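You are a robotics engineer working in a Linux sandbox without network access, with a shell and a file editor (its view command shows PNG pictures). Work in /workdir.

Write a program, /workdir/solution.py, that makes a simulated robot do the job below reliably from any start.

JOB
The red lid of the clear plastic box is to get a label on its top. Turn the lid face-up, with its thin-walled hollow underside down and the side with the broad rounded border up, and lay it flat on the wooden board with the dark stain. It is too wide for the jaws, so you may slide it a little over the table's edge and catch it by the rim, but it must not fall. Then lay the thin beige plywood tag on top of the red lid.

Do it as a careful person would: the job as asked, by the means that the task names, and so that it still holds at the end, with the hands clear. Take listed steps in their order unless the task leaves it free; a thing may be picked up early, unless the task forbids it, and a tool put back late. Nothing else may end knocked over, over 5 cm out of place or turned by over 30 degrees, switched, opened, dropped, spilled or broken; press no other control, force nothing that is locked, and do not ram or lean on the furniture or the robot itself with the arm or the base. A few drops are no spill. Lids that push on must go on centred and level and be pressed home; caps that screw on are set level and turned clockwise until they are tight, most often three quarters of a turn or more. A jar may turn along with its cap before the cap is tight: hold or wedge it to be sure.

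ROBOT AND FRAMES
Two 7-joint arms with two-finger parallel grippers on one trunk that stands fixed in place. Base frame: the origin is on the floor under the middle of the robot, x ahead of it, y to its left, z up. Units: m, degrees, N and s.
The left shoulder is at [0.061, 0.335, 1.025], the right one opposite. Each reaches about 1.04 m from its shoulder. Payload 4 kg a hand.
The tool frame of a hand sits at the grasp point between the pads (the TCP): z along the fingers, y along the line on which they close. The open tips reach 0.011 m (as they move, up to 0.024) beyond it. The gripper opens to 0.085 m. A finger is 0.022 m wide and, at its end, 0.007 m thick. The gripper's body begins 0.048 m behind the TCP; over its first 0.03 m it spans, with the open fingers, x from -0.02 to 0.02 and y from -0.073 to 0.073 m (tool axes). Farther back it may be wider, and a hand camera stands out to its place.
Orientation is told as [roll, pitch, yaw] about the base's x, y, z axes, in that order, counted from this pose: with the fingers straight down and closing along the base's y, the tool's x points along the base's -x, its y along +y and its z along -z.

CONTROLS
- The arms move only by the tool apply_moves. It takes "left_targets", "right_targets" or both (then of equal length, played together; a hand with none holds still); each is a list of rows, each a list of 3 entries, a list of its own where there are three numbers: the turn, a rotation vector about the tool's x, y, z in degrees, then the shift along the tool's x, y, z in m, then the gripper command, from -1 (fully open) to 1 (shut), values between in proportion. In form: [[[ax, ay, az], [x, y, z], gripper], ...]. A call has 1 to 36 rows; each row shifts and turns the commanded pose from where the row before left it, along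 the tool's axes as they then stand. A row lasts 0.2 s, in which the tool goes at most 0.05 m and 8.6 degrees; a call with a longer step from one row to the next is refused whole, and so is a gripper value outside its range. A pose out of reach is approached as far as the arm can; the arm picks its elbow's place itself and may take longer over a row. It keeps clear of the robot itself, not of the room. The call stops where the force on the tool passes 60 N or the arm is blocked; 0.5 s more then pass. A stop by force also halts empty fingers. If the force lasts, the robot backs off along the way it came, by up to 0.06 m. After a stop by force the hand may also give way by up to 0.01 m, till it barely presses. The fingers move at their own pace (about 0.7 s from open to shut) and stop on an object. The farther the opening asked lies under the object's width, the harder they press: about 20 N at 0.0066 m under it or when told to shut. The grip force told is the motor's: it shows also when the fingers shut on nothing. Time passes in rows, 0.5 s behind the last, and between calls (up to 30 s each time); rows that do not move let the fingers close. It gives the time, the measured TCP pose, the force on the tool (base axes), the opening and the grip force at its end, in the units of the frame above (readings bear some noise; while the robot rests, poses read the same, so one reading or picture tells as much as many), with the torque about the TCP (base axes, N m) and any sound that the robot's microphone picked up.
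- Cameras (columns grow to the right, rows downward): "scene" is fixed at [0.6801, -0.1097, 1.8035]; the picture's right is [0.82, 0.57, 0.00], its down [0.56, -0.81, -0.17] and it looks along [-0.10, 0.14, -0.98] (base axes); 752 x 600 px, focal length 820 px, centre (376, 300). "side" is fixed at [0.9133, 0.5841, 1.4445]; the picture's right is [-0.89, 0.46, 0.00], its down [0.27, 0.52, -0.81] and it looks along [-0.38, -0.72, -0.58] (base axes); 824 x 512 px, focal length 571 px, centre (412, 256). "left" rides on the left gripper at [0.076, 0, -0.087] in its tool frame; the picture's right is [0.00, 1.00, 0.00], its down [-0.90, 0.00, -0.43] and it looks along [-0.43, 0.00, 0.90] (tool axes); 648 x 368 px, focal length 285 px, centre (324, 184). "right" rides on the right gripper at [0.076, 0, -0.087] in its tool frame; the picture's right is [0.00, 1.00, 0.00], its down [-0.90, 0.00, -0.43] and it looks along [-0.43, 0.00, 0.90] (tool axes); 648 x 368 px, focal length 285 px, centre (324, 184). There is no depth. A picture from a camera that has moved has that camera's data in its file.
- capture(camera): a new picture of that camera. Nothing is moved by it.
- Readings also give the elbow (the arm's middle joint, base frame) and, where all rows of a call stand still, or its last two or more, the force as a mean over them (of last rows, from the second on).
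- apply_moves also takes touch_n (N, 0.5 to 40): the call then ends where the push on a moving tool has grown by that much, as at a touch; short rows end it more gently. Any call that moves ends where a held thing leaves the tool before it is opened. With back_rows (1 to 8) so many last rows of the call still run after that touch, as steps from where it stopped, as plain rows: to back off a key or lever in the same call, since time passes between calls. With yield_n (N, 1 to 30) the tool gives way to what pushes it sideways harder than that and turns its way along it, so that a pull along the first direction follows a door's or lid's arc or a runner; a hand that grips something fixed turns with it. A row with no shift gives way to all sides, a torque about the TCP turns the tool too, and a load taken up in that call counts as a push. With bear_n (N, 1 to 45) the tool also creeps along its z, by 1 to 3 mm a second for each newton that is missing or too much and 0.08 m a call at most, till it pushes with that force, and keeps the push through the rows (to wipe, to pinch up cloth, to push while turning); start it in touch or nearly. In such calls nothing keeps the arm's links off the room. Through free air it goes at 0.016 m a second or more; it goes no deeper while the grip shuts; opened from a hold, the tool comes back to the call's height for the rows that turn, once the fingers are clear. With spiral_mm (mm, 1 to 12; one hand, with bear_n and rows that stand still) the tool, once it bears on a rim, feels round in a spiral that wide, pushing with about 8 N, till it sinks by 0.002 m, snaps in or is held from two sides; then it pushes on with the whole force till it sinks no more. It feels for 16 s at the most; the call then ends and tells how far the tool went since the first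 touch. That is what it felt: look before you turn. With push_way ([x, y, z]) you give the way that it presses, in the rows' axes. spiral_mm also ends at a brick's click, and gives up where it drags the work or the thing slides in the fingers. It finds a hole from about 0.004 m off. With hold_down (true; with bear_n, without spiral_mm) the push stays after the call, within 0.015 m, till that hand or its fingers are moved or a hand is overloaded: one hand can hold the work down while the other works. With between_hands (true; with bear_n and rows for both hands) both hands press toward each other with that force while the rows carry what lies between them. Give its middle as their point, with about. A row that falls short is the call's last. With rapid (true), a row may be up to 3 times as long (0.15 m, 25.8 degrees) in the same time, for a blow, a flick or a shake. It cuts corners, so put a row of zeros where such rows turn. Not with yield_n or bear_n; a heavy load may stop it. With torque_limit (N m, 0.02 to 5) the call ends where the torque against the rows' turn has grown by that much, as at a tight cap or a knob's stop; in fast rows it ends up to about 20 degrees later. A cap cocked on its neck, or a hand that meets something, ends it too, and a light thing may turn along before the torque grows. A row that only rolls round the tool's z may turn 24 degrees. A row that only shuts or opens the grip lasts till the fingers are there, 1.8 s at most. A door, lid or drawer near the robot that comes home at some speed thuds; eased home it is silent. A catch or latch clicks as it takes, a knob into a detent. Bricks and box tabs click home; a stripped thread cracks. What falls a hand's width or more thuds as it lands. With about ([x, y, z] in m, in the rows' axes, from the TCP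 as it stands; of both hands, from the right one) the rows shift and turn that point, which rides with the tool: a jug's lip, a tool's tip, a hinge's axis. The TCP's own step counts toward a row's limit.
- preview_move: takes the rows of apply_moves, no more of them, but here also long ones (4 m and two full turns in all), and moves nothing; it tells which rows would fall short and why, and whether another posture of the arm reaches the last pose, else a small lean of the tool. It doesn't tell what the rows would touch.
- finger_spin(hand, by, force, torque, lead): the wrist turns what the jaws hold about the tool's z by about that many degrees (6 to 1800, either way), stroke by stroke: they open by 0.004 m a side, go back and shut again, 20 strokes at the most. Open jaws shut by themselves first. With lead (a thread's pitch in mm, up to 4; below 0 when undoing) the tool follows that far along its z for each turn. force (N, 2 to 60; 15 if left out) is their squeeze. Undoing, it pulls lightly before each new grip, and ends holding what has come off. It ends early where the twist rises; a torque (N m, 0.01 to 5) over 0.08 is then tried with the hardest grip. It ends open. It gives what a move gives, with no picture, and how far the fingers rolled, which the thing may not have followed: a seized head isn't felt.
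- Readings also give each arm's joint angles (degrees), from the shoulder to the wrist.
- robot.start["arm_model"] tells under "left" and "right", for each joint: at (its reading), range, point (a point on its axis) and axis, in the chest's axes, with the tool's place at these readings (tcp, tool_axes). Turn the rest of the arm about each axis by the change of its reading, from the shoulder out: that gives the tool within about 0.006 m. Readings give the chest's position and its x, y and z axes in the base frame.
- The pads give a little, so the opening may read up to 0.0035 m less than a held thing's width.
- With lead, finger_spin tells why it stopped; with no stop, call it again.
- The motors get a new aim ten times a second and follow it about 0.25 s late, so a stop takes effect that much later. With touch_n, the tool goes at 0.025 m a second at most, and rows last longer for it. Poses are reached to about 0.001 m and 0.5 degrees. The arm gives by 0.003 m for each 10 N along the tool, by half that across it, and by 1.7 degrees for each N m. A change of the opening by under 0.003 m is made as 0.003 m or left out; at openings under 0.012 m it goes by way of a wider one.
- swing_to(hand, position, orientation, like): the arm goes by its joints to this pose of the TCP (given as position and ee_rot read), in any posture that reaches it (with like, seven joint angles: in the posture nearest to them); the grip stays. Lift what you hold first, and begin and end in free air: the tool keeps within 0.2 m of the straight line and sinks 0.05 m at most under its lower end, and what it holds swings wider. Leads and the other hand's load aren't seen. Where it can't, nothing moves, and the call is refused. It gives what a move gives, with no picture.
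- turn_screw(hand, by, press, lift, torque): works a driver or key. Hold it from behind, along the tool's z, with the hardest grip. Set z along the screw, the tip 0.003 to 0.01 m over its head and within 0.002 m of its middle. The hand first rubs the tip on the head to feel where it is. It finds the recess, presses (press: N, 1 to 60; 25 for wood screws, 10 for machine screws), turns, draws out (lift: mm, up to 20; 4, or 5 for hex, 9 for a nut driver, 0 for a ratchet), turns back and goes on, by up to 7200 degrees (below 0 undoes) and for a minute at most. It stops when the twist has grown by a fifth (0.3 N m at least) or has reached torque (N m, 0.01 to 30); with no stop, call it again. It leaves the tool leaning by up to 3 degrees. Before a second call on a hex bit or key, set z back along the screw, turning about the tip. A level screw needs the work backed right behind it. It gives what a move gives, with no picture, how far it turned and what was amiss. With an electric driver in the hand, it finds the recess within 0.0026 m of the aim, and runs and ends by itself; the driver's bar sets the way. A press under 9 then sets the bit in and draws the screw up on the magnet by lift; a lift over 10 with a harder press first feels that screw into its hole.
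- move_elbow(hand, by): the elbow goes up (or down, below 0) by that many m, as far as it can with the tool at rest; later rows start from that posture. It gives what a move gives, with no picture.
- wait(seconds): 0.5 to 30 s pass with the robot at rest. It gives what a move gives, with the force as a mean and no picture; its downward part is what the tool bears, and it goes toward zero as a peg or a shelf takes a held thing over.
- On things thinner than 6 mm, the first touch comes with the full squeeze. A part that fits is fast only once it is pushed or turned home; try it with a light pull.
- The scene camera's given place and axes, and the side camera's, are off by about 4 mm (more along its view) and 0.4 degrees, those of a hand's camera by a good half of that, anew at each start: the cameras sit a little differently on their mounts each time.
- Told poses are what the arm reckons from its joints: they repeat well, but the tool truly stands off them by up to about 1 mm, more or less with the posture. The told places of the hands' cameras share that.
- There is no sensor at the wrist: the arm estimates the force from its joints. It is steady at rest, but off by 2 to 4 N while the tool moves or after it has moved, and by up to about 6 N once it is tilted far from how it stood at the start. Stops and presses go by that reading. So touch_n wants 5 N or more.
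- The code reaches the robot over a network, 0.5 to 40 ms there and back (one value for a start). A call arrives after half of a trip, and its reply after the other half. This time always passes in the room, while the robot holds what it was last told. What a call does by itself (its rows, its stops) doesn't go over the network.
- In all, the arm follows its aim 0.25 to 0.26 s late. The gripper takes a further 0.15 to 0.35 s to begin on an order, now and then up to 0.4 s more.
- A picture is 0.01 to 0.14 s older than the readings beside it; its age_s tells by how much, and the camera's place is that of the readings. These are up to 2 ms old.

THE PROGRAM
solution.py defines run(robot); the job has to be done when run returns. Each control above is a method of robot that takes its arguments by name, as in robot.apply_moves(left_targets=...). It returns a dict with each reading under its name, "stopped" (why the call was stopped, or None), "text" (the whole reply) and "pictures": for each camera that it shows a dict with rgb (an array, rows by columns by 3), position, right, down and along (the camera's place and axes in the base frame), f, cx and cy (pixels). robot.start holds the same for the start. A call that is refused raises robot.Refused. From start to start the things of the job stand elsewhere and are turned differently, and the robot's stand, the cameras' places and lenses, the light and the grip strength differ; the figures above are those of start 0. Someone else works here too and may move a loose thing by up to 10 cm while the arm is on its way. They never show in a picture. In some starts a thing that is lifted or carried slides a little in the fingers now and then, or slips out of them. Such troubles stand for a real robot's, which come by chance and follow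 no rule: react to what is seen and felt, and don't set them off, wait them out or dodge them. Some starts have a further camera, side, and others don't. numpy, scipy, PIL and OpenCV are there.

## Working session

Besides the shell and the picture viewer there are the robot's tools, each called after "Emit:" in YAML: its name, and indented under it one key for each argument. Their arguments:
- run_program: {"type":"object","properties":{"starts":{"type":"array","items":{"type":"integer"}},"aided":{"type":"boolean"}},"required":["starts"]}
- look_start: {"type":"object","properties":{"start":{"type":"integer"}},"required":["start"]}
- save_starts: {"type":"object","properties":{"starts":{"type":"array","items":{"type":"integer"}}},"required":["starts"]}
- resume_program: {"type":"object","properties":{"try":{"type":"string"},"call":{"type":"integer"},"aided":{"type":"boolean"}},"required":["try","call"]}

Start 0 reads:
t: 0.0
left_position: [0.4409, 0.131, 1.1296]
left_ee_rot: [0.0, -0.1, 0.0]
left_contact_force: [0.0, 0.0, 0.0]
left_ft_torque: [0.0, 0.0, 0.0]
left_width: 0.0852
left_grasp_force: 0.1
left_joint angles: [8.3, 18.1, -28.4, 71.7, 8.5, 92.1, 144.9]
left_elbow: [0.1872, 0.3178, 1.426]
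right_position: [0.3531, -0.1299, 1.1693]
right_ee_rot: [0.1, -0.1, 0.0]
right_contact_force: [0.0, 0.0, 0.0]
right_ft_torque: [0.0, 0.0, 0.0]
right_width: 0.0852
right_grasp_force: 0.1
right_joint angles: [33.7, 5.8, -0.4, 77.8, 0.0, 96.4, 145.8]
right_elbow: [0.098, -0.311, 1.443]
chest position: [-0.0001, 0.0001, 1.0245]
chest axes: [[1.0, -0.0002, 0.0], [0.0002, 1.0, 0.0], [0.0, 0.0, 1.0]]
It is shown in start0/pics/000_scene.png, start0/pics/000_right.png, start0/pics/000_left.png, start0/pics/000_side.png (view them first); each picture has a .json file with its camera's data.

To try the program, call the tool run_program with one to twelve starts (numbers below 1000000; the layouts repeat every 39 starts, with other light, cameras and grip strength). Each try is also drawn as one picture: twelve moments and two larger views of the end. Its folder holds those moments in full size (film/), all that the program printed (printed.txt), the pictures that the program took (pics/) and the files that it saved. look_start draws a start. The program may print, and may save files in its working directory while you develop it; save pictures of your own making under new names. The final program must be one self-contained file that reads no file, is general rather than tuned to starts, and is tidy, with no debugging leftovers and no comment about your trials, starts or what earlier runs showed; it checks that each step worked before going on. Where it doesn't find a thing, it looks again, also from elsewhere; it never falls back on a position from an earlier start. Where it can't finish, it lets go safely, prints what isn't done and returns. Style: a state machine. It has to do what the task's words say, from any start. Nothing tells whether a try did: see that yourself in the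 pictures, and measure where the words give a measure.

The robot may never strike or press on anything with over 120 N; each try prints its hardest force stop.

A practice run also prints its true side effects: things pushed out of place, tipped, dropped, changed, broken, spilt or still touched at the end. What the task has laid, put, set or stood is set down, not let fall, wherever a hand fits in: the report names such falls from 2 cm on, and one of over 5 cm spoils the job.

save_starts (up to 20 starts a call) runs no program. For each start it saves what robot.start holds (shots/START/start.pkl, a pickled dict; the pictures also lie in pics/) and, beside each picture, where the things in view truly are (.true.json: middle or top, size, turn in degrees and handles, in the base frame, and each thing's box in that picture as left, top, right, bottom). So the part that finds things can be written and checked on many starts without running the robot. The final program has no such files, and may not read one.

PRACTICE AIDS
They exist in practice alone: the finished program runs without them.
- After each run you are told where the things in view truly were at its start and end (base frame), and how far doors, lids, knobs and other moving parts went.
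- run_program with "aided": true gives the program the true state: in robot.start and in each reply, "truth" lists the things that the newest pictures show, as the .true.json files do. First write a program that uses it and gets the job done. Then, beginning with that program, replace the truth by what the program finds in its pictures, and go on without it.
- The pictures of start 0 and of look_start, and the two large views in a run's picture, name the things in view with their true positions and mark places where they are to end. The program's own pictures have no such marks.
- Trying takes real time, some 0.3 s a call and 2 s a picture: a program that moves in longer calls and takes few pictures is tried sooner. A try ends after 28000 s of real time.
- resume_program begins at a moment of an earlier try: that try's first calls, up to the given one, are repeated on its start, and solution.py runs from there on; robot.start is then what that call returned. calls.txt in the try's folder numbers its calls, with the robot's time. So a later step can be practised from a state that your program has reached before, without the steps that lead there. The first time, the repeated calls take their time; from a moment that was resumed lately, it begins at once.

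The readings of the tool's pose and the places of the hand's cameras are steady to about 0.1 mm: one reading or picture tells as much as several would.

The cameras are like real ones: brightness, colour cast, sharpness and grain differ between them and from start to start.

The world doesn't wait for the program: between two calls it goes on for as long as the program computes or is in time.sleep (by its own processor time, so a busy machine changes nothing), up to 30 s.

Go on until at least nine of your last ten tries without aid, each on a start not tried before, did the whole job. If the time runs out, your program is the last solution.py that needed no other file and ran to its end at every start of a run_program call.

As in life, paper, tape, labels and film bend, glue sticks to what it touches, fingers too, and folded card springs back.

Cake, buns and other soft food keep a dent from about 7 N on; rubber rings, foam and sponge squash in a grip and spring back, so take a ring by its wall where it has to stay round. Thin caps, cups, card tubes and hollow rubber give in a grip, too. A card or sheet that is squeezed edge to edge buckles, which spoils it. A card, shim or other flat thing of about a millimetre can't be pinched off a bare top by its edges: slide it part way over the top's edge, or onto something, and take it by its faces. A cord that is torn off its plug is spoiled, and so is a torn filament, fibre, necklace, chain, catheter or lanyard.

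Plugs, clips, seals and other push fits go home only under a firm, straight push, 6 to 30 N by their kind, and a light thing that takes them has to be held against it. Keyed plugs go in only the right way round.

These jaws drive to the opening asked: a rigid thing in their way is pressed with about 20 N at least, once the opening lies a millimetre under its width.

```bash
cd /workdir; ls -laR . | head -50; cat start0/pics/*.json; nproc; python3 -V; python3 -c "import cv2, scipy, numpy; print(cv2.__version__, scipy.__version__, numpy.__version__)"
```

```text
.:
total 16
drwxr-xr-x  4 agent agent 4096 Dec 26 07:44 .
drwxr-xr-x 22 root  root  4096 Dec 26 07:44 ..
drwxr-xr-x  2 agent agent 4096 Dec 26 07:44 pics
drwxr-xr-x  3 agent agent 4096 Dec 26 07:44 start0

./pics:
total 8
drwxr-xr-x 2 agent agent 4096 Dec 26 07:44 .
drwxr-xr-x 4 agent agent 4096 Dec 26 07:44 ..

./start0:
total 12
drwxr-xr-x 3 agent agent 4096 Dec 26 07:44 .
drwxr-xr-x 4 agent agent 4096 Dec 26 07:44 ..
drwxr-xr-x 2 agent agent 4096 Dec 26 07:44 pics

./start0/pics:
total 2068
drwxr-xr-x 2 agent agent   4096 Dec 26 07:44 .
drwxr-xr-x 3 agent agent   4096 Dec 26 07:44 ..
-rw-r--r-- 1 agent agent    194 Jan  1  1970 000_left.json
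-rw-r--r-- 1 agent agent 365613 Jan  1  1970 000_left.png
-rw-r--r-- 1 agent agent    196 Jan  1  1970 000_right.json
-rw-r--r-- 1 agent agent 347430 Jan  1  1970 000_right.png
-rw-r--r-- 1 agent agent    198 Jan  1  1970 000_scene.json
-rw-r--r-- 1 agent agent 796393 Jan  1  1970 000_scene.png
-rw-r--r-- 1 agent agent    198 Jan  1  1970 000_side.json
-rw-r--r-- 1 agent agent 576738 Jan  1  1970 000_side.png
{"position": [0.3653, 0.132, 1.2169], "right": [0.0018, 1.0, -0.0009], "down": [0.902, -0.0012, 0.4317], "along": [0.4317, -0.0015, -0.902], "f": 285.2, "cx": 324.0, "cy": 184.0, "age_s": 0.104}{"position": [0.2771, -0.1306, 1.2561], "right": [0.0021, 1.0, 0.0011], "down": [0.9023, -0.0023, 0.4312], "along": [0.4312, 0.0002, -0.9023], "f": 285.2, "cx": 324.0, "cy": 184.0, "age_s": 0.073}{"position": [0.6801, -0.1097, 1.8035], "right": [0.8213, 0.5704, 0.0], "down": [0.5617, -0.8087, -0.1746], "along": [-0.0996, 0.1434, -0.9846], "f": 820.2, "cx": 376.0, "cy": 300.0, "age_s": 0.086}{"position": [0.9133, 0.5841, 1.4445], "right": [-0.8865, 0.4627, 0.0], "down": [0.2691, 0.5156, -0.8135], "along": [-0.3764, -0.7212, -0.5815], "f": 571.3, "cx": 412.0, "cy": 256.0, "age_s": 0.098}2
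Python 3.13.15
4.12.0 1.16.1 2.3.5
```

View /workdir/start0/pics/000_scene.png

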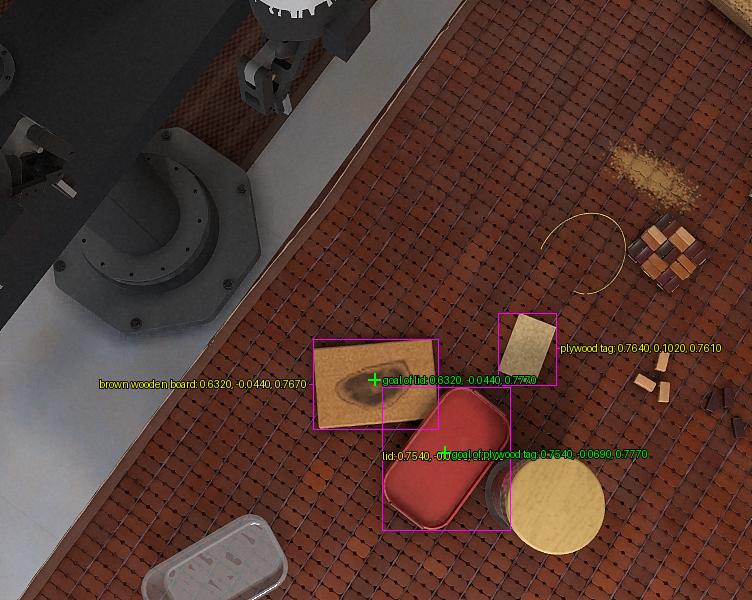

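View /workdir/start0/pics/000_side.png

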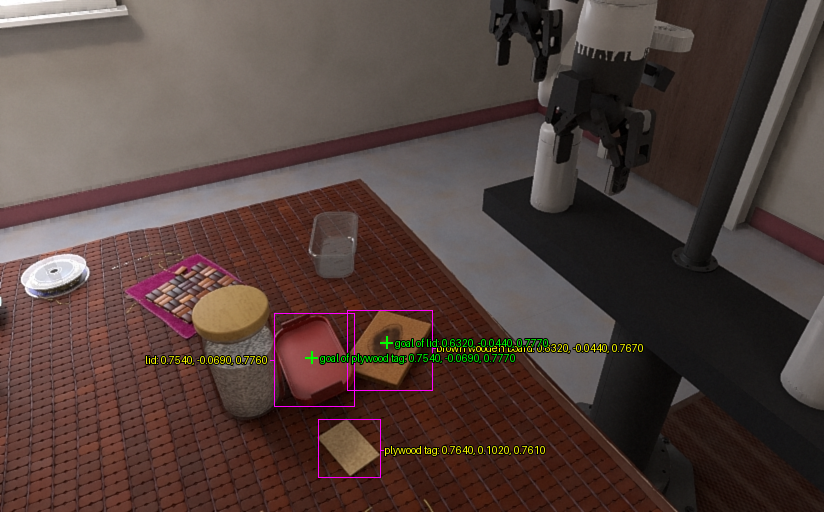

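View /workdir/start0/pics/000_left.png

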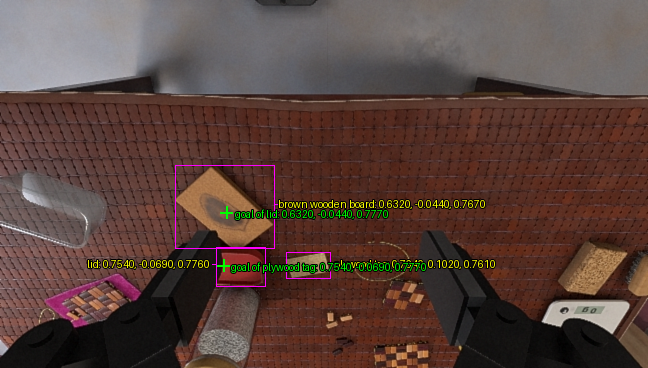

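View /workdir/start0/pics/000_right.png

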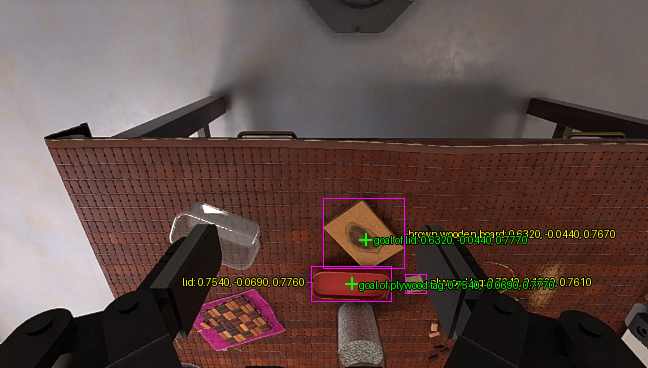

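Emit:
save_starts:
  starts: [0,1,2,3,4,5,6,7,8,9,10,11,12,13,14,15,16,17,18,19]

```text
shots/0: start.pkl, pics/000_scene.true.json, pics/000_right.true.json, pics/000_left.true.json, pics/000_side.true.json
shots/1: start.pkl, pics/000_scene.true.json, pics/000_right.true.json, pics/000_left.true.json, pics/000_side.true.json
shots/2: start.pkl, pics/000_scene.true.json, pics/000_right.true.json, pics/000_left.true.json, pics/000_side.true.json
shots/3: start.pkl, pics/000_scene.true.json, pics/000_right.true.json, pics/000_left.true.json, pics/000_side.true.json
shots/4: start.pkl, pics/000_scene.true.json, pics/000_right.true.json, pics/000_left.true.json, pics/000_side.true.json
shots/5: start.pkl, pics/000_scene.true.json, pics/000_right.true.json, pics/000_left.true.json, pics/000_side.true.json
shots/6: start.pkl, pics/000_scene.true.json, pics/000_right.true.json, pics/000_left.true.json, pics/000_side.true.json
shots/7: start.pkl, pics/000_scene.true.json, pics/000_right.true.json, pics/000_left.true.json, pics/000_side.true.json
shots/8: start.pkl, pics/000_scene.true.json, pics/000_right.true.json, pics/000_left.true.json, pics/000_side.true.json
shots/9: start.pkl, pics/000_scene.true.json, pics/000_right.true.json, pics/000_left.true.json, pics/000_side.true.json
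shots/10: start.pkl, pics/000_scene.true.json, pics/000_right.true.json, pics/000_left.true.json, pics/000_side.true.json
shots/11: start.pkl, pics/000_scene.true.json, pics/000_right.true.json, pics/000_left.true.json, pics/000_side.true.json
shots/12: start.pkl, pics/000_scene.true.json, pics/000_right.true.json, pics/000_left.true.json, pics/000_side.true.json
shots/13: start.pkl, pics/000_scene.true.json, pics/000_right.true.json, pics/000_left.true.json, pics/000_side.true.json
shots/14: start.pkl, pics/000_scene.true.json, pics/000_right.true.json, pics/000_left.true.json, pics/000_side.true.json
shots/15: start.pkl, pics/000_scene.true.json, pics/000_right.true.json, pics/000_left.true.json, pics/000_side.true.json
shots/16: start.pkl, pics/000_scene.true.json, pics/000_right.true.json, pics/000_left.true.json, pics/000_side.true.json
shots/17: start.pkl, pics/000_scene.true.json, pics/000_right.true.json, pics/000_left.true.json, pics/000_side.true.json
shots/18: start.pkl, pics/000_scene.true.json, pics/000_right.true.json, pics/000_left.true.json, pics/000_side.true.json
shots/19: start.pkl, pics/000_scene.true.json, pics/000_right.true.json, pics/000_left.true.json, pics/000_side.true.json
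```

```bash
cd /workdir; ls -R shots/0; cat shots/0/pics/000_scene.true.json; echo; cat shots/0/pics/000_left.true.json; python3 -c "
import pickle
d=pickle.load(open('shots/0/start.pkl','rb'))
for k,v in d.items():
    if k=='pictures':
        for c,p in v.items(): print(c,{a:(b if a!='rgb' else b.shape) for a,b in p.items()})
    else: print(k,repr(v))
"
```

```text
shots/0:
pics
start.pkl

shots/0/pics:
000_left.json
000_left.png
000_left.true.json
000_right.json
000_right.png
000_right.true.json
000_scene.json
000_scene.png
000_scene.true.json
000_side.json
000_side.png
000_side.true.json
{"time_s": 0.0, "things": [{"name": "lid", "centre": [0.754, -0.069, 0.776], "size": [0.17, 0.098, 0.017], "yaw": -93.0, "tilt": 171, "foot_top_z": [0.76, 0.793], "box": [382, 387, 510, 530]}, {"name": "brown wooden board", "centre": [0.632, -0.044, 0.767], "size": [0.15, 0.1, 0.014], "yaw": 40.0, "tilt": 0, "foot_top_z": [0.76, 0.774], "box": [313, 339, 438, 429]}, {"name": "plywood tag", "centre": [0.764, 0.102, 0.761], "size": [0.08, 0.05, 0.003], "yaw": 103.0, "tilt": 0, "foot_top_z": [0.76, 0.763], "box": [498, 313, 556, 385]}]}
{"time_s": 0.0, "things": [{"name": "lid", "centre": [0.754, -0.069, 0.776], "size": [0.17, 0.098, 0.017], "yaw": -93.0, "tilt": 171, "foot_top_z": [0.76, 0.793], "box": [216, 247, 265, 286]}, {"name": "brown wooden board", "centre": [0.632, -0.044, 0.767], "size": [0.15, 0.1, 0.014], "yaw": 40.0, "tilt": 0, "foot_top_z": [0.76, 0.774], "box": [175, 165, 274, 248]}, {"name": "plywood tag", "centre": [0.764, 0.102, 0.761], "size": [0.08, 0.05, 0.003], "yaw": 103.0, "tilt": 0, "foot_top_z": [0.76, 0.763], "box": [286, 252, 330, 278]}]}stopped None
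text 't: 0.0\nleft_position: [0.4409, 0.131, 1.1296]\nleft_ee_rot: [0.0, -0.1, 0.0]\nleft_contact_force: [0.0, 0.0, 0.0]\nleft_ft_torque: [0.0, 0.0, 0.0]\nleft_width: 0.0852\nleft_grasp_force: 0.1\nleft_joint angles: [8.3, 18.1, -28.4, 71.7, 8.5, 92.1, 144.9]\nleft_elbow: [0.1872, 0.3178, 1.426]\nright_position: [0.3531, -0.1299, 1.1693]\nright_ee_rot: [0.1, -0.1, 0.0]\nright_contact_force: [0.0, 0.0, 0.0]\nright_ft_torque: [0.0, 0.0, 0.0]\nright_width: 0.0852\nright_grasp_force: 0.1\nright_joint angles: [33.7, 5.8, -0.4, 77.8, 0.0, 96.4, 145.8]\nright_elbow: [0.098, -0.311, 1.443]\nchest position: [-0.0001, 0.0001, 1.0245]\nchest axes: [[1.0, -0.0002, 0.0], [0.0002, 1.0, 0.0], [0.0, 0.0, 1.0]]'
t 0.0
left_position [0.4409, 0.131, 1.1296]
left_ee_rot [0.0, -0.1, 0.0]
left_contact_force [0.0, 0.0, 0.0]
left_ft_torque [0.0, 0.0, 0.0]
left_width 0.0852
left_grasp_force 0.1
left_joint angles [8.3, 18.1, -28.4, 71.7, 8.5, 92.1, 144.9]
left_elbow [0.1872, 0.3178, 1.426]
right_position [0.3531, -0.1299, 1.1693]
right_ee_rot [0.1, -0.1, 0.0]
right_contact_force [0.0, 0.0, 0.0]
right_ft_torque [0.0, 0.0, 0.0]
right_width 0.0852
right_grasp_force 0.1
right_joint angles [33.7, 5.8, -0.4, 77.8, 0.0, 96.4, 145.8]
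right_elbow [0.098, -0.311, 1.443]
chest position [-0.0001, 0.0001, 1.0245]
chest axes [[1.0, -0.0002, 0.0], [0.0002, 1.0, 0.0], [0.0, 0.0, 1.0]]
scene {'position': array([ 0.6801, -0.1097,  1.8035]), 'right': array([0.8213, 0.5704, 0.    ]), 'down': array([ 0.5617, -0.8087, -0.1746]), 'along': array([-0.0996,  0.1434, -0.9846]), 'f': 820.2, 'cx': 376.0, 'cy': 300.0, 'age_s': 0.086, 'rgb': (600, 752, 3)}
right {'position': array([ 0.2771, -0.1306,  1.2561]), 'right': array([0.0021, 1.    , 0.0011]), 'down': array([ 0.9023, -0.0023,  0.4312]), 'along': array([ 4.312e-01,  2.000e-04, -9.023e-01]), 'f': 285.2, 'cx': 324.0, 'cy': 184.0, 'age_s': 0.073, 'rgb': (368, 648, 3)}
left {'position': array([0.3653, 0.132 , 1.2169]), 'right': array([ 1.8e-03,  1.0e+00, -9.0e-04]), 'down': array([ 0.902 , -0.0012,  0.4317]), 'along': array([ 0.4317, -0.0015, -0.902 ]), 'f': 285.2, 'cx': 324.0, 'cy': 184.0, 'age_s': 0.104, 'rgb': (368, 648, 3)}
side {'position': array([0.9133, 0.5841, 1.4445]), 'right': array([-0.8865,  0.4627,  0.    ]), 'down': array([ 0.2691,  0.5156, -0.8135]), 'along': array([-0.3764, -0.7212, -0.5815]), 'f': 571.3, 'cx': 412.0, 'cy': 256.0, 'age_s': 0.098, 'rgb': (512, 824, 3)}
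arm_model {'left': {'at': [8.28, 18.07, -28.43, 71.73, 8.53, 92.14, 144.85], 'range': [[-175.0, 175.0], [-126.0, 126.0], [-175.0, 175.0], [2.0, 145.0], [-175.0, 175.0], [-117.0, 117.0], [-175.0, 175.0]], 'point': [[0.06, 0.33, -0.1284], [0.0608, 0.3353, 0.0], [0.1263, 0.3322, 0.2], [0.1872, 0.3177, 0.4009], [0.3538, 0.1926, 0.41], [0.4402, 0.1315, 0.4142], [0.4404, 0.1312, 0.2467]], 'axis': [[0.0, 0.0, -1.0], [0.1439, 0.9896, 0.0], [0.307, -0.0446, 0.9507], [0.5745, 0.8051, -0.1477], [0.8168, -0.5757, 0.039], [0.5761, 0.8174, 0.0005], [0.0018, -0.0006, -1.0]], 'slides': [False, False, False, False, False, False, False], 'tcp': [0.4406, 0.1311, 0.1047], 'tool_axes': [[-1.0, 0.0005, -0.0018], [0.0005, 1.0, -0.0006], [0.0018, -0.0006, -1.0]]}, 'right': {'at': [33.74, 5.77, -0.41, 77.79, 0.01, 96.35, 145.82], 'range': [[-175.0, 175.0], [-126.0, 126.0], [-175.0, 175.0], [2.0, 145.0], [-175.0, 175.0], [-117.0, 117.0], [-175.0, 175.0]], 'point': [[0.06, -0.33, -0.1284], [0.063, -0.3345, 0.0], [0.0841, -0.328, 0.2093], [0.0981, -0.311, 0.4186], [0.266, -0.1895, 0.442], [0.353, -0.1302, 0.4539], [0.353, -0.1299, 0.2864]], 'axis': [[0.0, 0.0, 1.0], [-0.5555, 0.8315, 0.0], [-0.0836, -0.0559, -0.9949], [-0.5614, 0.8276, 0.0007], [-0.8224, -0.5578, -0.1121], [-0.5614, 0.8276, 0.0005], [-0.0009, -0.0012, 1.0]], 'slides': [False, False, False, False, False, False, False], 'tcp': [0.3532, -0.1297, 0.1444], 'tool_axes': [[-1.0, 0.0006, -0.0009], [0.0006, 1.0, 0.0012], [0.0009, 0.0012, -1.0]]}}
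```

Emit:
save_starts:
  starts: [20,21,22,23,24,25,26,27,28,29,30,31,32,33,34,35,36,37,38]

```text
shots/20: start.pkl, pics/000_scene.true.json, pics/000_right.true.json, pics/000_left.true.json, pics/000_side.true.json
shots/21: start.pkl, pics/000_scene.true.json, pics/000_right.true.json, pics/000_left.true.json, pics/000_side.true.json
shots/22: start.pkl, pics/000_scene.true.json, pics/000_right.true.json, pics/000_left.true.json, pics/000_side.true.json
shots/23: start.pkl, pics/000_scene.true.json, pics/000_right.true.json, pics/000_left.true.json, pics/000_side.true.json
shots/24: start.pkl, pics/000_scene.true.json, pics/000_right.true.json, pics/000_left.true.json, pics/000_side.true.json
shots/25: start.pkl, pics/000_scene.true.json, pics/000_right.true.json, pics/000_left.true.json, pics/000_side.true.json
shots/26: start.pkl, pics/000_scene.true.json, pics/000_right.true.json, pics/000_left.true.json, pics/000_side.true.json
shots/27: start.pkl, pics/000_scene.true.json, pics/000_right.true.json, pics/000_left.true.json, pics/000_side.true.json
shots/28: start.pkl, pics/000_scene.true.json, pics/000_right.true.json, pics/000_left.true.json, pics/000_side.true.json
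shots/29: start.pkl, pics/000_scene.true.json, pics/000_right.true.json, pics/000_left.true.json, pics/000_side.true.json
shots/30: start.pkl, pics/000_scene.true.json, pics/000_right.true.json, pics/000_left.true.json, pics/000_side.true.json
shots/31: start.pkl, pics/000_scene.true.json, pics/000_right.true.json, pics/000_left.true.json, pics/000_side.true.json
shots/32: start.pkl, pics/000_scene.true.json, pics/000_right.true.json, pics/000_left.true.json, pics/000_side.true.json
shots/33: start.pkl, pics/000_scene.true.json, pics/000_right.true.json, pics/000_left.true.json, pics/000_side.true.json
shots/34: start.pkl, pics/000_scene.true.json, pics/000_right.true.json, pics/000_left.true.json, pics/000_side.true.json
shots/35: start.pkl, pics/000_scene.true.json, pics/000_right.true.json, pics/000_left.true.json, pics/000_side.true.json
shots/36: start.pkl, pics/000_scene.true.json, pics/000_right.true.json, pics/000_left.true.json, pics/000_side.true.json
shots/37: start.pkl, pics/000_scene.true.json, pics/000_right.true.json, pics/000_left.true.json, pics/000_side.true.json
shots/38: start.pkl, pics/000_scene.true.json, pics/000_right.true.json, pics/000_left.true.json, pics/000_side.true.json
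```

```bash
cd /workdir; cat > ov.py <<'E'
import pickle,json,glob,sys,numpy as np,cv2,os
for s in range(39):
    d=pickle.load(open(f'shots/{s}/start.pkl','rb'))
    th={}
    for f in glob.glob(f'shots/{s}/pics/*.true.json'):
        for t in json.load(open(f))['things']: th[t['name']]=t
    print(s,list(d['pictures']),np.round(d['pictures']['scene']['position'],2),d['pictures']['scene']['rgb'].shape,d['chest position'])
    for k,t in th.items(): print('    ',k,t['centre'],t['size'],t['yaw'],t['tilt'],t['foot_top_z'])
E
python3 ov.py
```

```text
0 ['scene', 'right', 'left', 'side'] [ 0.68 -0.11  1.8 ] (600, 752, 3) [-0.0001, 0.0001, 1.0245]
     lid [0.754, -0.069, 0.776] [0.17, 0.098, 0.017] -93.0 171 [0.76, 0.793]
     brown wooden board [0.632, -0.044, 0.767] [0.15, 0.1, 0.014] 40.0 0 [0.76, 0.774]
     plywood tag [0.764, 0.102, 0.761] [0.08, 0.05, 0.003] 103.0 0 [0.76, 0.763]
1 ['scene', 'right', 'left', 'side'] [0.73 0.28 1.85] (600, 752, 3) [-0.0001, -0.0, 1.0248]
     lid [0.81, -0.1, 0.927] [0.1, 0.1, 0.025] -90.0 0 [0.914, 0.94]
     brown wooden board [0.488, 0.265, 0.767] [0.15, 0.1, 0.014] 33.0 0 [0.76, 0.774]
     plywood tag [0.643, 0.009, 0.761] [0.08, 0.05, 0.003] -49.0 0 [0.76, 0.763]
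2 ['scene', 'right', 'left', 'side'] [ 0.67 -0.03  1.87] (600, 752, 3) [-0.0, 0.0, 1.0249]
     lid [0.753, -0.1, 0.768] [0.17, 0.098, 0.017] -92.0 180 [0.76, 0.777]
     brown wooden board [0.508, 0.165, 0.767] [0.15, 0.1, 0.014] -45.0 0 [0.76, 0.774]
     plywood tag [0.77, 0.093, 0.761] [0.08, 0.05, 0.003] 139.0 0 [0.76, 0.763]
3 ['scene', 'right', 'left', 'side'] [ 0.66 -0.09  1.84] (600, 752, 3) [-0.0, -0.0001, 1.0249]
     lid [0.736, -0.115, 0.77] [0.17, 0.098, 0.017] -50.0 179 [0.76, 0.78]
     brown wooden board [0.588, 0.042, 0.767] [0.15, 0.1, 0.014] 83.0 0 [0.76, 0.774]
     plywood tag [0.709, -0.006, 0.761] [0.08, 0.05, 0.003] -44.0 0 [0.76, 0.763]
4 ['scene', 'right', 'left', 'side'] [0.77 0.16 1.86] (600, 752, 3) [-0.0, -0.0, 1.025]
     lid [0.753, -0.15, 0.768] [0.17, 0.098, 0.017] -92.0 180 [0.76, 0.777]
     brown wooden board [0.596, 0.243, 0.767] [0.15, 0.1, 0.014] -168.0 0 [0.76, 0.774]
     plywood tag [0.723, 0.049, 0.761] [0.08, 0.05, 0.003] -41.0 0 [0.76, 0.763]
5 ['scene', 'right', 'left', 'side'] [ 0.77 -0.02  1.85] (600, 752, 3) [-0.0001, 0.0001, 1.0247]
     lid [0.803, -0.1, 0.768] [0.17, 0.098, 0.017] -92.0 180 [0.76, 0.777]
     brown wooden board [0.647, -0.081, 0.767] [0.15, 0.1, 0.014] -139.0 0 [0.76, 0.774]
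     plywood tag [0.846, 0.068, 0.761] [0.08, 0.05, 0.003] 62.0 0 [0.76, 0.763]
6 ['scene', 'right', 'left', 'side'] [ 0.99 -0.    1.79] (600, 752, 3) [0.0, -0.0001, 1.0247]
     lid [0.803, -0.099, 0.768] [0.17, 0.098, 0.017] -92.0 180 [0.76, 0.777]
     brown wooden board [0.64, -0.114, 0.767] [0.15, 0.1, 0.014] -25.0 0 [0.76, 0.774]
     plywood tag [0.938, 0.019, 0.761] [0.08, 0.05, 0.003] 68.0 0 [0.76, 0.763]
7 ['scene', 'right', 'left', 'side'] [ 0.76 -0.04  1.84] (600, 752, 3) [0.0, 0.0001, 1.0249]
     lid [0.803, -0.1, 0.768] [0.17, 0.098, 0.017] -92.0 180 [0.76, 0.777]
     brown wooden board [0.54, 0.065, 0.767] [0.15, 0.1, 0.014] 159.0 0 [0.76, 0.774]
     plywood tag [0.85, 0.074, 0.761] [0.08, 0.05, 0.003] -49.0 0 [0.76, 0.763]
8 ['scene', 'right', 'left', 'side'] [ 0.75 -0.31  1.79] (600, 752, 3) [-0.0001, 0.0, 1.0249]
     lid [0.784, -0.099, 0.77] [0.17, 0.098, 0.017] -78.0 179 [0.76, 0.78]
     brown wooden board [0.552, 0.082, 0.767] [0.15, 0.1, 0.014] 172.0 0 [0.76, 0.774]
     plywood tag [0.755, -0.01, 0.761] [0.08, 0.05, 0.003] -131.0 0 [0.76, 0.763]
9 ['scene', 'right', 'left', 'side'] [0.92 0.04 1.8 ] (600, 752, 3) [0.0001, -0.0002, 1.0247]
     lid [0.803, -0.1, 0.768] [0.17, 0.098, 0.017] -92.0 180 [0.76, 0.777]
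     brown wooden board [0.633, 0.154, 0.767] [0.15, 0.1, 0.014] -162.0 0 [0.76, 0.774]
     plywood tag [0.824, 0.059, 0.761] [0.08, 0.05, 0.003] 142.0 0 [0.76, 0.763]
     lidded box [0.604, -0.261, 0.79] [0.162, 0.09, 0.061] -29.0 0 [0.76, 0.821]
10 ['scene', 'right', 'left', 'side'] [0.89 0.07 1.8 ] (600, 752, 3) [0.0001, 0.0001, 1.0249]
     lid [0.754, -0.109, 0.77] [0.17, 0.098, 0.017] -102.0 179 [0.76, 0.781]
     brown wooden board [0.603, 0.143, 0.767] [0.15, 0.1, 0.014] -64.0 0 [0.76, 0.774]
     plywood tag [0.688, -0.168, 0.761] [0.08, 0.05, 0.003] 10.0 0 [0.76, 0.763]
11 ['scene', 'right', 'left', 'side'] [ 0.88 -0.2   1.79] (600, 752, 3) [-0.0001, 0.0, 1.0247]
     lid [0.753, -0.1, 0.768] [0.17, 0.098, 0.017] -92.0 180 [0.76, 0.777]
     brown wooden board [0.608, 0.136, 0.767] [0.15, 0.1, 0.014] 116.0 0 [0.76, 0.774]
     plywood tag [0.914, 0.03, 0.761] [0.08, 0.05, 0.003] -97.0 0 [0.76, 0.763]
12 ['scene', 'right', 'left', 'side'] [ 0.84 -0.06  1.81] (600, 752, 3) [0.0, 0.0001, 1.0247]
     lid [0.803, -0.15, 0.77] [0.17, 0.098, 0.017] -92.0 179 [0.76, 0.78]
     brown wooden board [0.632, -0.042, 0.767] [0.15, 0.1, 0.014] 26.0 0 [0.76, 0.774]
     plywood tag [0.856, -0.051, 0.761] [0.08, 0.05, 0.003] 5.0 0 [0.76, 0.763]
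     lidded box [0.546, -0.393, 0.79] [0.162, 0.09, 0.061] -91.0 0 [0.76, 0.821]
13 ['scene', 'right', 'left', 'side'] [ 0.64 -0.    1.89] (600, 752, 3) [0.0001, -0.0001, 1.0248]
     lid [0.753, -0.1, 0.768] [0.17, 0.098, 0.017] -92.0 180 [0.76, 0.777]
     brown wooden board [0.509, 0.247, 0.767] [0.15, 0.1, 0.014] 34.0 0 [0.76, 0.774]
     plywood tag [0.817, 0.068, 0.761] [0.08, 0.05, 0.003] -67.0 0 [0.76, 0.763]
14 ['scene', 'right', 'left', 'side'] [ 0.88 -0.13  1.78] (600, 752, 3) [-0.0002, -0.0, 1.0248]
     lid [0.812, -0.152, 0.8] [0.17, 0.098, 0.017] -91.0 135 [0.76, 0.841]
     brown wooden board [0.571, 0.022, 0.767] [0.15, 0.1, 0.014] 70.0 0 [0.76, 0.774]
     plywood tag [0.808, 0.047, 0.761] [0.08, 0.05, 0.003] -62.0 0 [0.76, 0.763]
15 ['scene', 'right', 'left', 'side'] [0.89 0.11 1.77] (600, 752, 3) [0.0, -0.0002, 1.0248]
     lid [0.805, -0.051, 0.77] [0.17, 0.098, 0.017] -97.0 179 [0.76, 0.781]
     brown wooden board [0.623, 0.069, 0.767] [0.15, 0.1, 0.014] 42.0 0 [0.76, 0.774]
     plywood tag [0.761, -0.112, 0.761] [0.08, 0.05, 0.003] -102.0 0 [0.76, 0.763]
16 ['scene', 'right', 'left', 'side'] [ 0.8  -0.32  1.96] (600, 752, 3) [0.0001, -0.0001, 1.0249]
     lid [0.703, -0.15, 0.768] [0.17, 0.098, 0.017] -92.0 180 [0.76, 0.777]
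     brown wooden board [0.515, 0.305, 0.767] [0.15, 0.1, 0.014] -104.0 0 [0.76, 0.774]
     plywood tag [0.786, -0.002, 0.761] [0.08, 0.05, 0.003] -30.0 0 [0.76, 0.763]
17 ['scene', 'right', 'left', 'side'] [0.75 0.13 1.84] (600, 752, 3) [-0.0001, 0.0001, 1.0249]
     lid [0.803, -0.05, 0.768] [0.17, 0.098, 0.017] -92.0 180 [0.76, 0.777]
     brown wooden board [0.58, 0.099, 0.767] [0.15, 0.1, 0.014] 43.0 0 [0.76, 0.774]
     plywood tag [0.758, 0.08, 0.761] [0.08, 0.05, 0.003] 168.0 0 [0.76, 0.763]
18 ['scene', 'right', 'left', 'side'] [ 0.36 -0.04  1.82] (600, 752, 3) [-0.0003, -0.0, 1.0248]
     lid [0.703, -0.1, 0.768] [0.17, 0.098, 0.017] -92.0 180 [0.76, 0.777]
     brown wooden board [0.534, -0.005, 0.767] [0.15, 0.1, 0.014] 88.0 0 [0.76, 0.774]
     plywood tag [0.643, 0.034, 0.761] [0.08, 0.05, 0.003] -96.0 0 [0.76, 0.763]
19 ['scene', 'right', 'left', 'side'] [0.7  0.17 1.9 ] (600, 752, 3) [0.0, 0.0, 1.0247]
     lid [0.753, -0.099, 0.768] [0.17, 0.098, 0.017] -92.0 180 [0.76, 0.777]
     brown wooden board [0.589, 0.33, 0.767] [0.15, 0.1, 0.014] 60.0 0 [0.76, 0.774]
     plywood tag [0.781, 0.066, 0.761] [0.08, 0.05, 0.003] 88.0 0 [0.76, 0.763]
     lidded box [0.633, -0.299, 0.79] [0.162, 0.09, 0.061] -96.0 0 [0.76, 0.821]
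20 ['scene', 'right', 'left', 'side'] [ 0.68 -0.27  1.79] (600, 752, 3) [-0.0, -0.0, 1.0248]
     lid [0.703, -0.099, 0.768] [0.17, 0.098, 0.017] -92.0 180 [0.76, 0.777]
     brown wooden board [0.492, -0.07, 0.767] [0.15, 0.1, 0.014] 109.0 0 [0.76, 0.774]
     plywood tag [0.689, 0.068, 0.761] [0.08, 0.05, 0.003] 44.0 0 [0.76, 0.763]
     lidded box [0.583, -0.328, 0.79] [0.162, 0.09, 0.061] -14.0 0 [0.76, 0.821]
21 ['scene', 'right', 'left', 'side'] [0.68 0.   1.88] (600, 752, 3) [0.0, -0.0, 1.0247]
     lid [0.803, -0.1, 0.768] [0.17, 0.098, 0.017] -92.0 180 [0.76, 0.777]
     brown wooden board [0.615, 0.195, 0.767] [0.15, 0.1, 0.014] -60.0 0 [0.76, 0.774]
     plywood tag [0.771, 0.096, 0.761] [0.08, 0.05, 0.003] -92.0 0 [0.76, 0.763]
22 ['scene', 'right', 'left', 'side'] [0.75 0.4  2.2 ] (600, 752, 3) [0.0002, 0.0001, 1.0247]
     lid [0.752, -0.103, 0.77] [0.17, 0.098, 0.017] -80.0 178 [0.76, 0.78]
     brown wooden board [0.589, 0.281, 0.767] [0.15, 0.1, 0.014] 136.0 0 [0.76, 0.774]
     plywood tag [0.687, -0.073, 0.761] [0.08, 0.05, 0.003] -4.0 0 [0.76, 0.763]
23 ['scene', 'right', 'left', 'side'] [ 0.61 -0.29  1.82] (600, 752, 3) [-0.0, 0.0, 1.0249]
     lid [0.753, -0.1, 0.768] [0.17, 0.098, 0.017] -92.0 180 [0.76, 0.777]
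     brown wooden board [0.482, 0.045, 0.767] [0.15, 0.1, 0.014] -178.0 0 [0.76, 0.774]
     plywood tag [0.733, 0.063, 0.761] [0.08, 0.05, 0.003] 178.0 0 [0.76, 0.763]
24 ['scene', 'right', 'left', 'side'] [ 0.47 -0.02  1.86] (600, 752, 3) [0.0, 0.0001, 1.0249]
     lid [0.803, -0.049, 0.768] [0.17, 0.098, 0.017] -92.0 180 [0.76, 0.777]
     brown wooden board [0.564, 0.269, 0.767] [0.15, 0.1, 0.014] -142.0 0 [0.76, 0.774]
     plywood tag [0.859, 0.092, 0.761] [0.08, 0.05, 0.003] -23.0 0 [0.76, 0.763]
     lidded box [0.625, -0.097, 0.79] [0.162, 0.09, 0.061] -22.0 0 [0.76, 0.821]
25 ['scene', 'right', 'left', 'side'] [0.71 0.06 1.82] (600, 752, 3) [-0.0001, -0.0001, 1.0249]
     lid [0.753, -0.05, 0.778] [0.17, 0.098, 0.017] -70.0 171 [0.759, 0.797]
     brown wooden board [0.689, -0.098, 0.767] [0.15, 0.1, 0.014] -146.0 0 [0.76, 0.774]
     plywood tag [0.799, 0.13, 0.761] [0.08, 0.05, 0.003] -5.0 0 [0.76, 0.763]
26 ['scene', 'right', 'left', 'side'] [ 0.75 -0.16  1.84] (600, 752, 3) [0.0001, 0.0002, 1.0248]
     lid [0.753, -0.099, 0.768] [0.17, 0.098, 0.017] -92.0 180 [0.76, 0.777]
     brown wooden board [0.614, 0.094, 0.767] [0.15, 0.1, 0.014] 169.0 0 [0.76, 0.774]
     plywood tag [0.933, 0.011, 0.761] [0.08, 0.05, 0.003] -83.0 0 [0.76, 0.763]
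     lidded box [0.507, -0.184, 0.79] [0.162, 0.09, 0.061] 49.0 0 [0.76, 0.821]
27 ['scene', 'right', 'left', 'side'] [ 0.9  -0.18  1.82] (600, 752, 3) [-0.0, 0.0002, 1.025]
     lid [0.802, -0.151, 0.77] [0.17, 0.098, 0.017] -83.0 179 [0.76, 0.78]
     brown wooden board [0.623, 0.162, 0.767] [0.15, 0.1, 0.014] -78.0 0 [0.76, 0.774]
     plywood tag [0.754, -0.057, 0.761] [0.08, 0.05, 0.003] -79.0 0 [0.76, 0.763]
28 ['scene', 'right', 'left', 'side'] [0.62 0.04 1.82] (600, 752, 3) [-0.0001, -0.0, 1.0248]
     lid [0.8, -0.102, 0.777] [0.17, 0.098, 0.017] -89.0 171 [0.759, 0.794]
     brown wooden board [0.701, -0.073, 0.767] [0.15, 0.1, 0.014] -169.0 0 [0.76, 0.774]
     plywood tag [0.851, 0.041, 0.761] [0.08, 0.05, 0.003] -155.0 0 [0.76, 0.763]
29 ['scene', 'right', 'left', 'side'] [0.76 0.09 1.81] (600, 752, 3) [-0.0001, -0.0, 1.0248]
     lid [0.753, -0.05, 0.768] [0.17, 0.098, 0.017] -92.0 180 [0.76, 0.777]
     brown wooden board [0.567, 0.077, 0.767] [0.15, 0.1, 0.014] -145.0 0 [0.76, 0.774]
     plywood tag [0.76, 0.135, 0.761] [0.08, 0.05, 0.003] 117.0 0 [0.76, 0.763]
30 ['scene', 'right', 'left', 'side'] [ 0.7  -0.05  1.85] (600, 752, 3) [-0.0, 0.0001, 1.0248]
     lid [0.81, -0.1, 0.927] [0.1, 0.1, 0.025] -90.0 0 [0.914, 0.94]
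     brown wooden board [0.531, 0.2, 0.767] [0.15, 0.1, 0.014] 34.0 0 [0.76, 0.774]
     plywood tag [0.682, 0.092, 0.761] [0.08, 0.05, 0.003] 168.0 0 [0.76, 0.763]
     lidded box [0.517, -0.411, 0.79] [0.162, 0.09, 0.061] -77.0 0 [0.76, 0.821]
31 ['scene', 'right', 'left', 'side'] [ 0.81 -0.1   1.82] (600, 752, 3) [-0.0, 0.0002, 1.0248]
     lid [0.753, -0.15, 0.768] [0.17, 0.098, 0.017] -92.0 180 [0.76, 0.777]
     brown wooden board [0.598, 0.168, 0.767] [0.15, 0.1, 0.014] -174.0 0 [0.76, 0.774]
     plywood tag [0.859, 0.128, 0.761] [0.08, 0.05, 0.003] -95.0 0 [0.76, 0.763]
32 ['scene', 'right', 'left', 'side'] [0.65 0.2  1.8 ] (600, 752, 3) [0.0, 0.0, 1.0247]
     lid [0.804, -0.15, 0.777] [0.17, 0.098, 0.017] -90.0 171 [0.759, 0.795]
     brown wooden board [0.711, -0.109, 0.767] [0.15, 0.1, 0.014] -38.0 0 [0.76, 0.774]
     plywood tag [0.799, 0.029, 0.761] [0.08, 0.05, 0.003] -22.0 0 [0.76, 0.763]
33 ['scene', 'right', 'left', 'side'] [0.53 0.07 1.84] (600, 752, 3) [-0.0, -0.0001, 1.0248]
     lid [0.753, -0.099, 0.768] [0.17, 0.098, 0.017] -92.0 180 [0.76, 0.777]
     brown wooden board [0.568, -0.019, 0.767] [0.15, 0.1, 0.014] 46.0 0 [0.76, 0.774]
     plywood tag [0.863, 0.022, 0.761] [0.08, 0.05, 0.003] 57.0 0 [0.76, 0.763]
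34 ['scene', 'right', 'left', 'side'] [ 0.86 -0.03  1.85] (600, 752, 3) [0.0001, -0.0001, 1.0248]
     lid [0.804, -0.101, 0.77] [0.17, 0.098, 0.017] -91.0 179 [0.76, 0.78]
     brown wooden board [0.587, 0.231, 0.767] [0.15, 0.1, 0.014] -115.0 0 [0.76, 0.774]
     plywood tag [0.835, 0.016, 0.761] [0.08, 0.05, 0.003] -146.0 0 [0.76, 0.763]
35 ['scene', 'right', 'left', 'side'] [ 0.72 -0.06  1.84] (600, 752, 3) [0.0, -0.0001, 1.025]
     lid [0.753, -0.1, 0.768] [0.17, 0.098, 0.017] -92.0 180 [0.76, 0.777]
     brown wooden board [0.493, -0.16, 0.767] [0.15, 0.1, 0.014] 15.0 0 [0.76, 0.774]
     plywood tag [0.791, 0.059, 0.761] [0.08, 0.05, 0.003] -34.0 0 [0.76, 0.763]
36 ['scene', 'right', 'left', 'side'] [ 0.81 -0.13  1.82] (600, 752, 3) [-0.0001, -0.0002, 1.0249]
     lid [0.703, -0.149, 0.768] [0.17, 0.098, 0.017] -92.0 180 [0.76, 0.777]
     brown wooden board [0.536, 0.116, 0.767] [0.15, 0.1, 0.014] 119.0 0 [0.76, 0.774]
     plywood tag [0.832, -0.03, 0.761] [0.08, 0.05, 0.003] -145.0 0 [0.76, 0.763]
37 ['scene', 'right', 'left', 'side'] [ 0.69 -0.    1.84] (600, 752, 3) [0.0, 0.0, 1.0247]
     lid [0.709, -0.05, 0.77] [0.17, 0.098, 0.017] -90.0 178 [0.76, 0.78]
     brown wooden board [0.439, 0.172, 0.767] [0.15, 0.1, 0.014] -163.0 0 [0.76, 0.774]
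     plywood tag [0.663, -0.041, 0.761] [0.08, 0.05, 0.003] -81.0 0 [0.76, 0.763]
38 ['scene', 'right', 'left', 'side'] [ 0.84 -0.19  1.8 ] (600, 752, 3) [-0.0001, 0.0001, 1.0248]
     lid [0.753, -0.05, 0.768] [0.17, 0.098, 0.017] -92.0 180 [0.76, 0.777]
     brown wooden board [0.556, 0.275, 0.767] [0.15, 0.1, 0.014] -165.0 0 [0.76, 0.774]
     plywood tag [0.904, 0.067, 0.761] [0.08, 0.05, 0.003] 174.0 0 [0.76, 0.763]
     lidded box [0.616, -0.189, 0.79] [0.162, 0.09, 0.061] -42.0 0 [0.76, 0.821]
```

```bash
cd /workdir; mkdir -p v; cat > mont.py <<'E'
import pickle,sys,numpy as np,cv2
cam=sys.argv[1]; ss=[int(a) for a in sys.argv[3:]]
ims=[]
for s in ss:
    d=pickle.load(open(f'shots/{s}/start.pkl','rb'))
    im=d['pictures'][cam]['rgb'][:,:,::-1].copy()
    cv2.putText(im,str(s),(10,30),0,1,(0,255,255),2)
    ims.append(im)
while len(ims)%3: ims.append(ims[0]*0)
M=np.vstack([np.hstack(ims[i:i+3]) for i in range(0,len(ims),3)])
cv2.imwrite(sys.argv[2],M)
E
python3 mont.py scene v/m0.jpg 1 2 3 4 5 6; python3 mont.py scene v/m1.jpg 7 8 9 10 11 12;  python3 mont.py scene v/m2.jpg 13 14 15 16 17 18; python3 mont.py scene v/m3.jpg 19 20 21 22 23 24; python3 mont.py scene v/m4.jpg 25 26 27 28 29 30; python3 mont.py scene v/m5.jpg 31 32 33 34 35 36 37 38
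```

```text
(no output)
```

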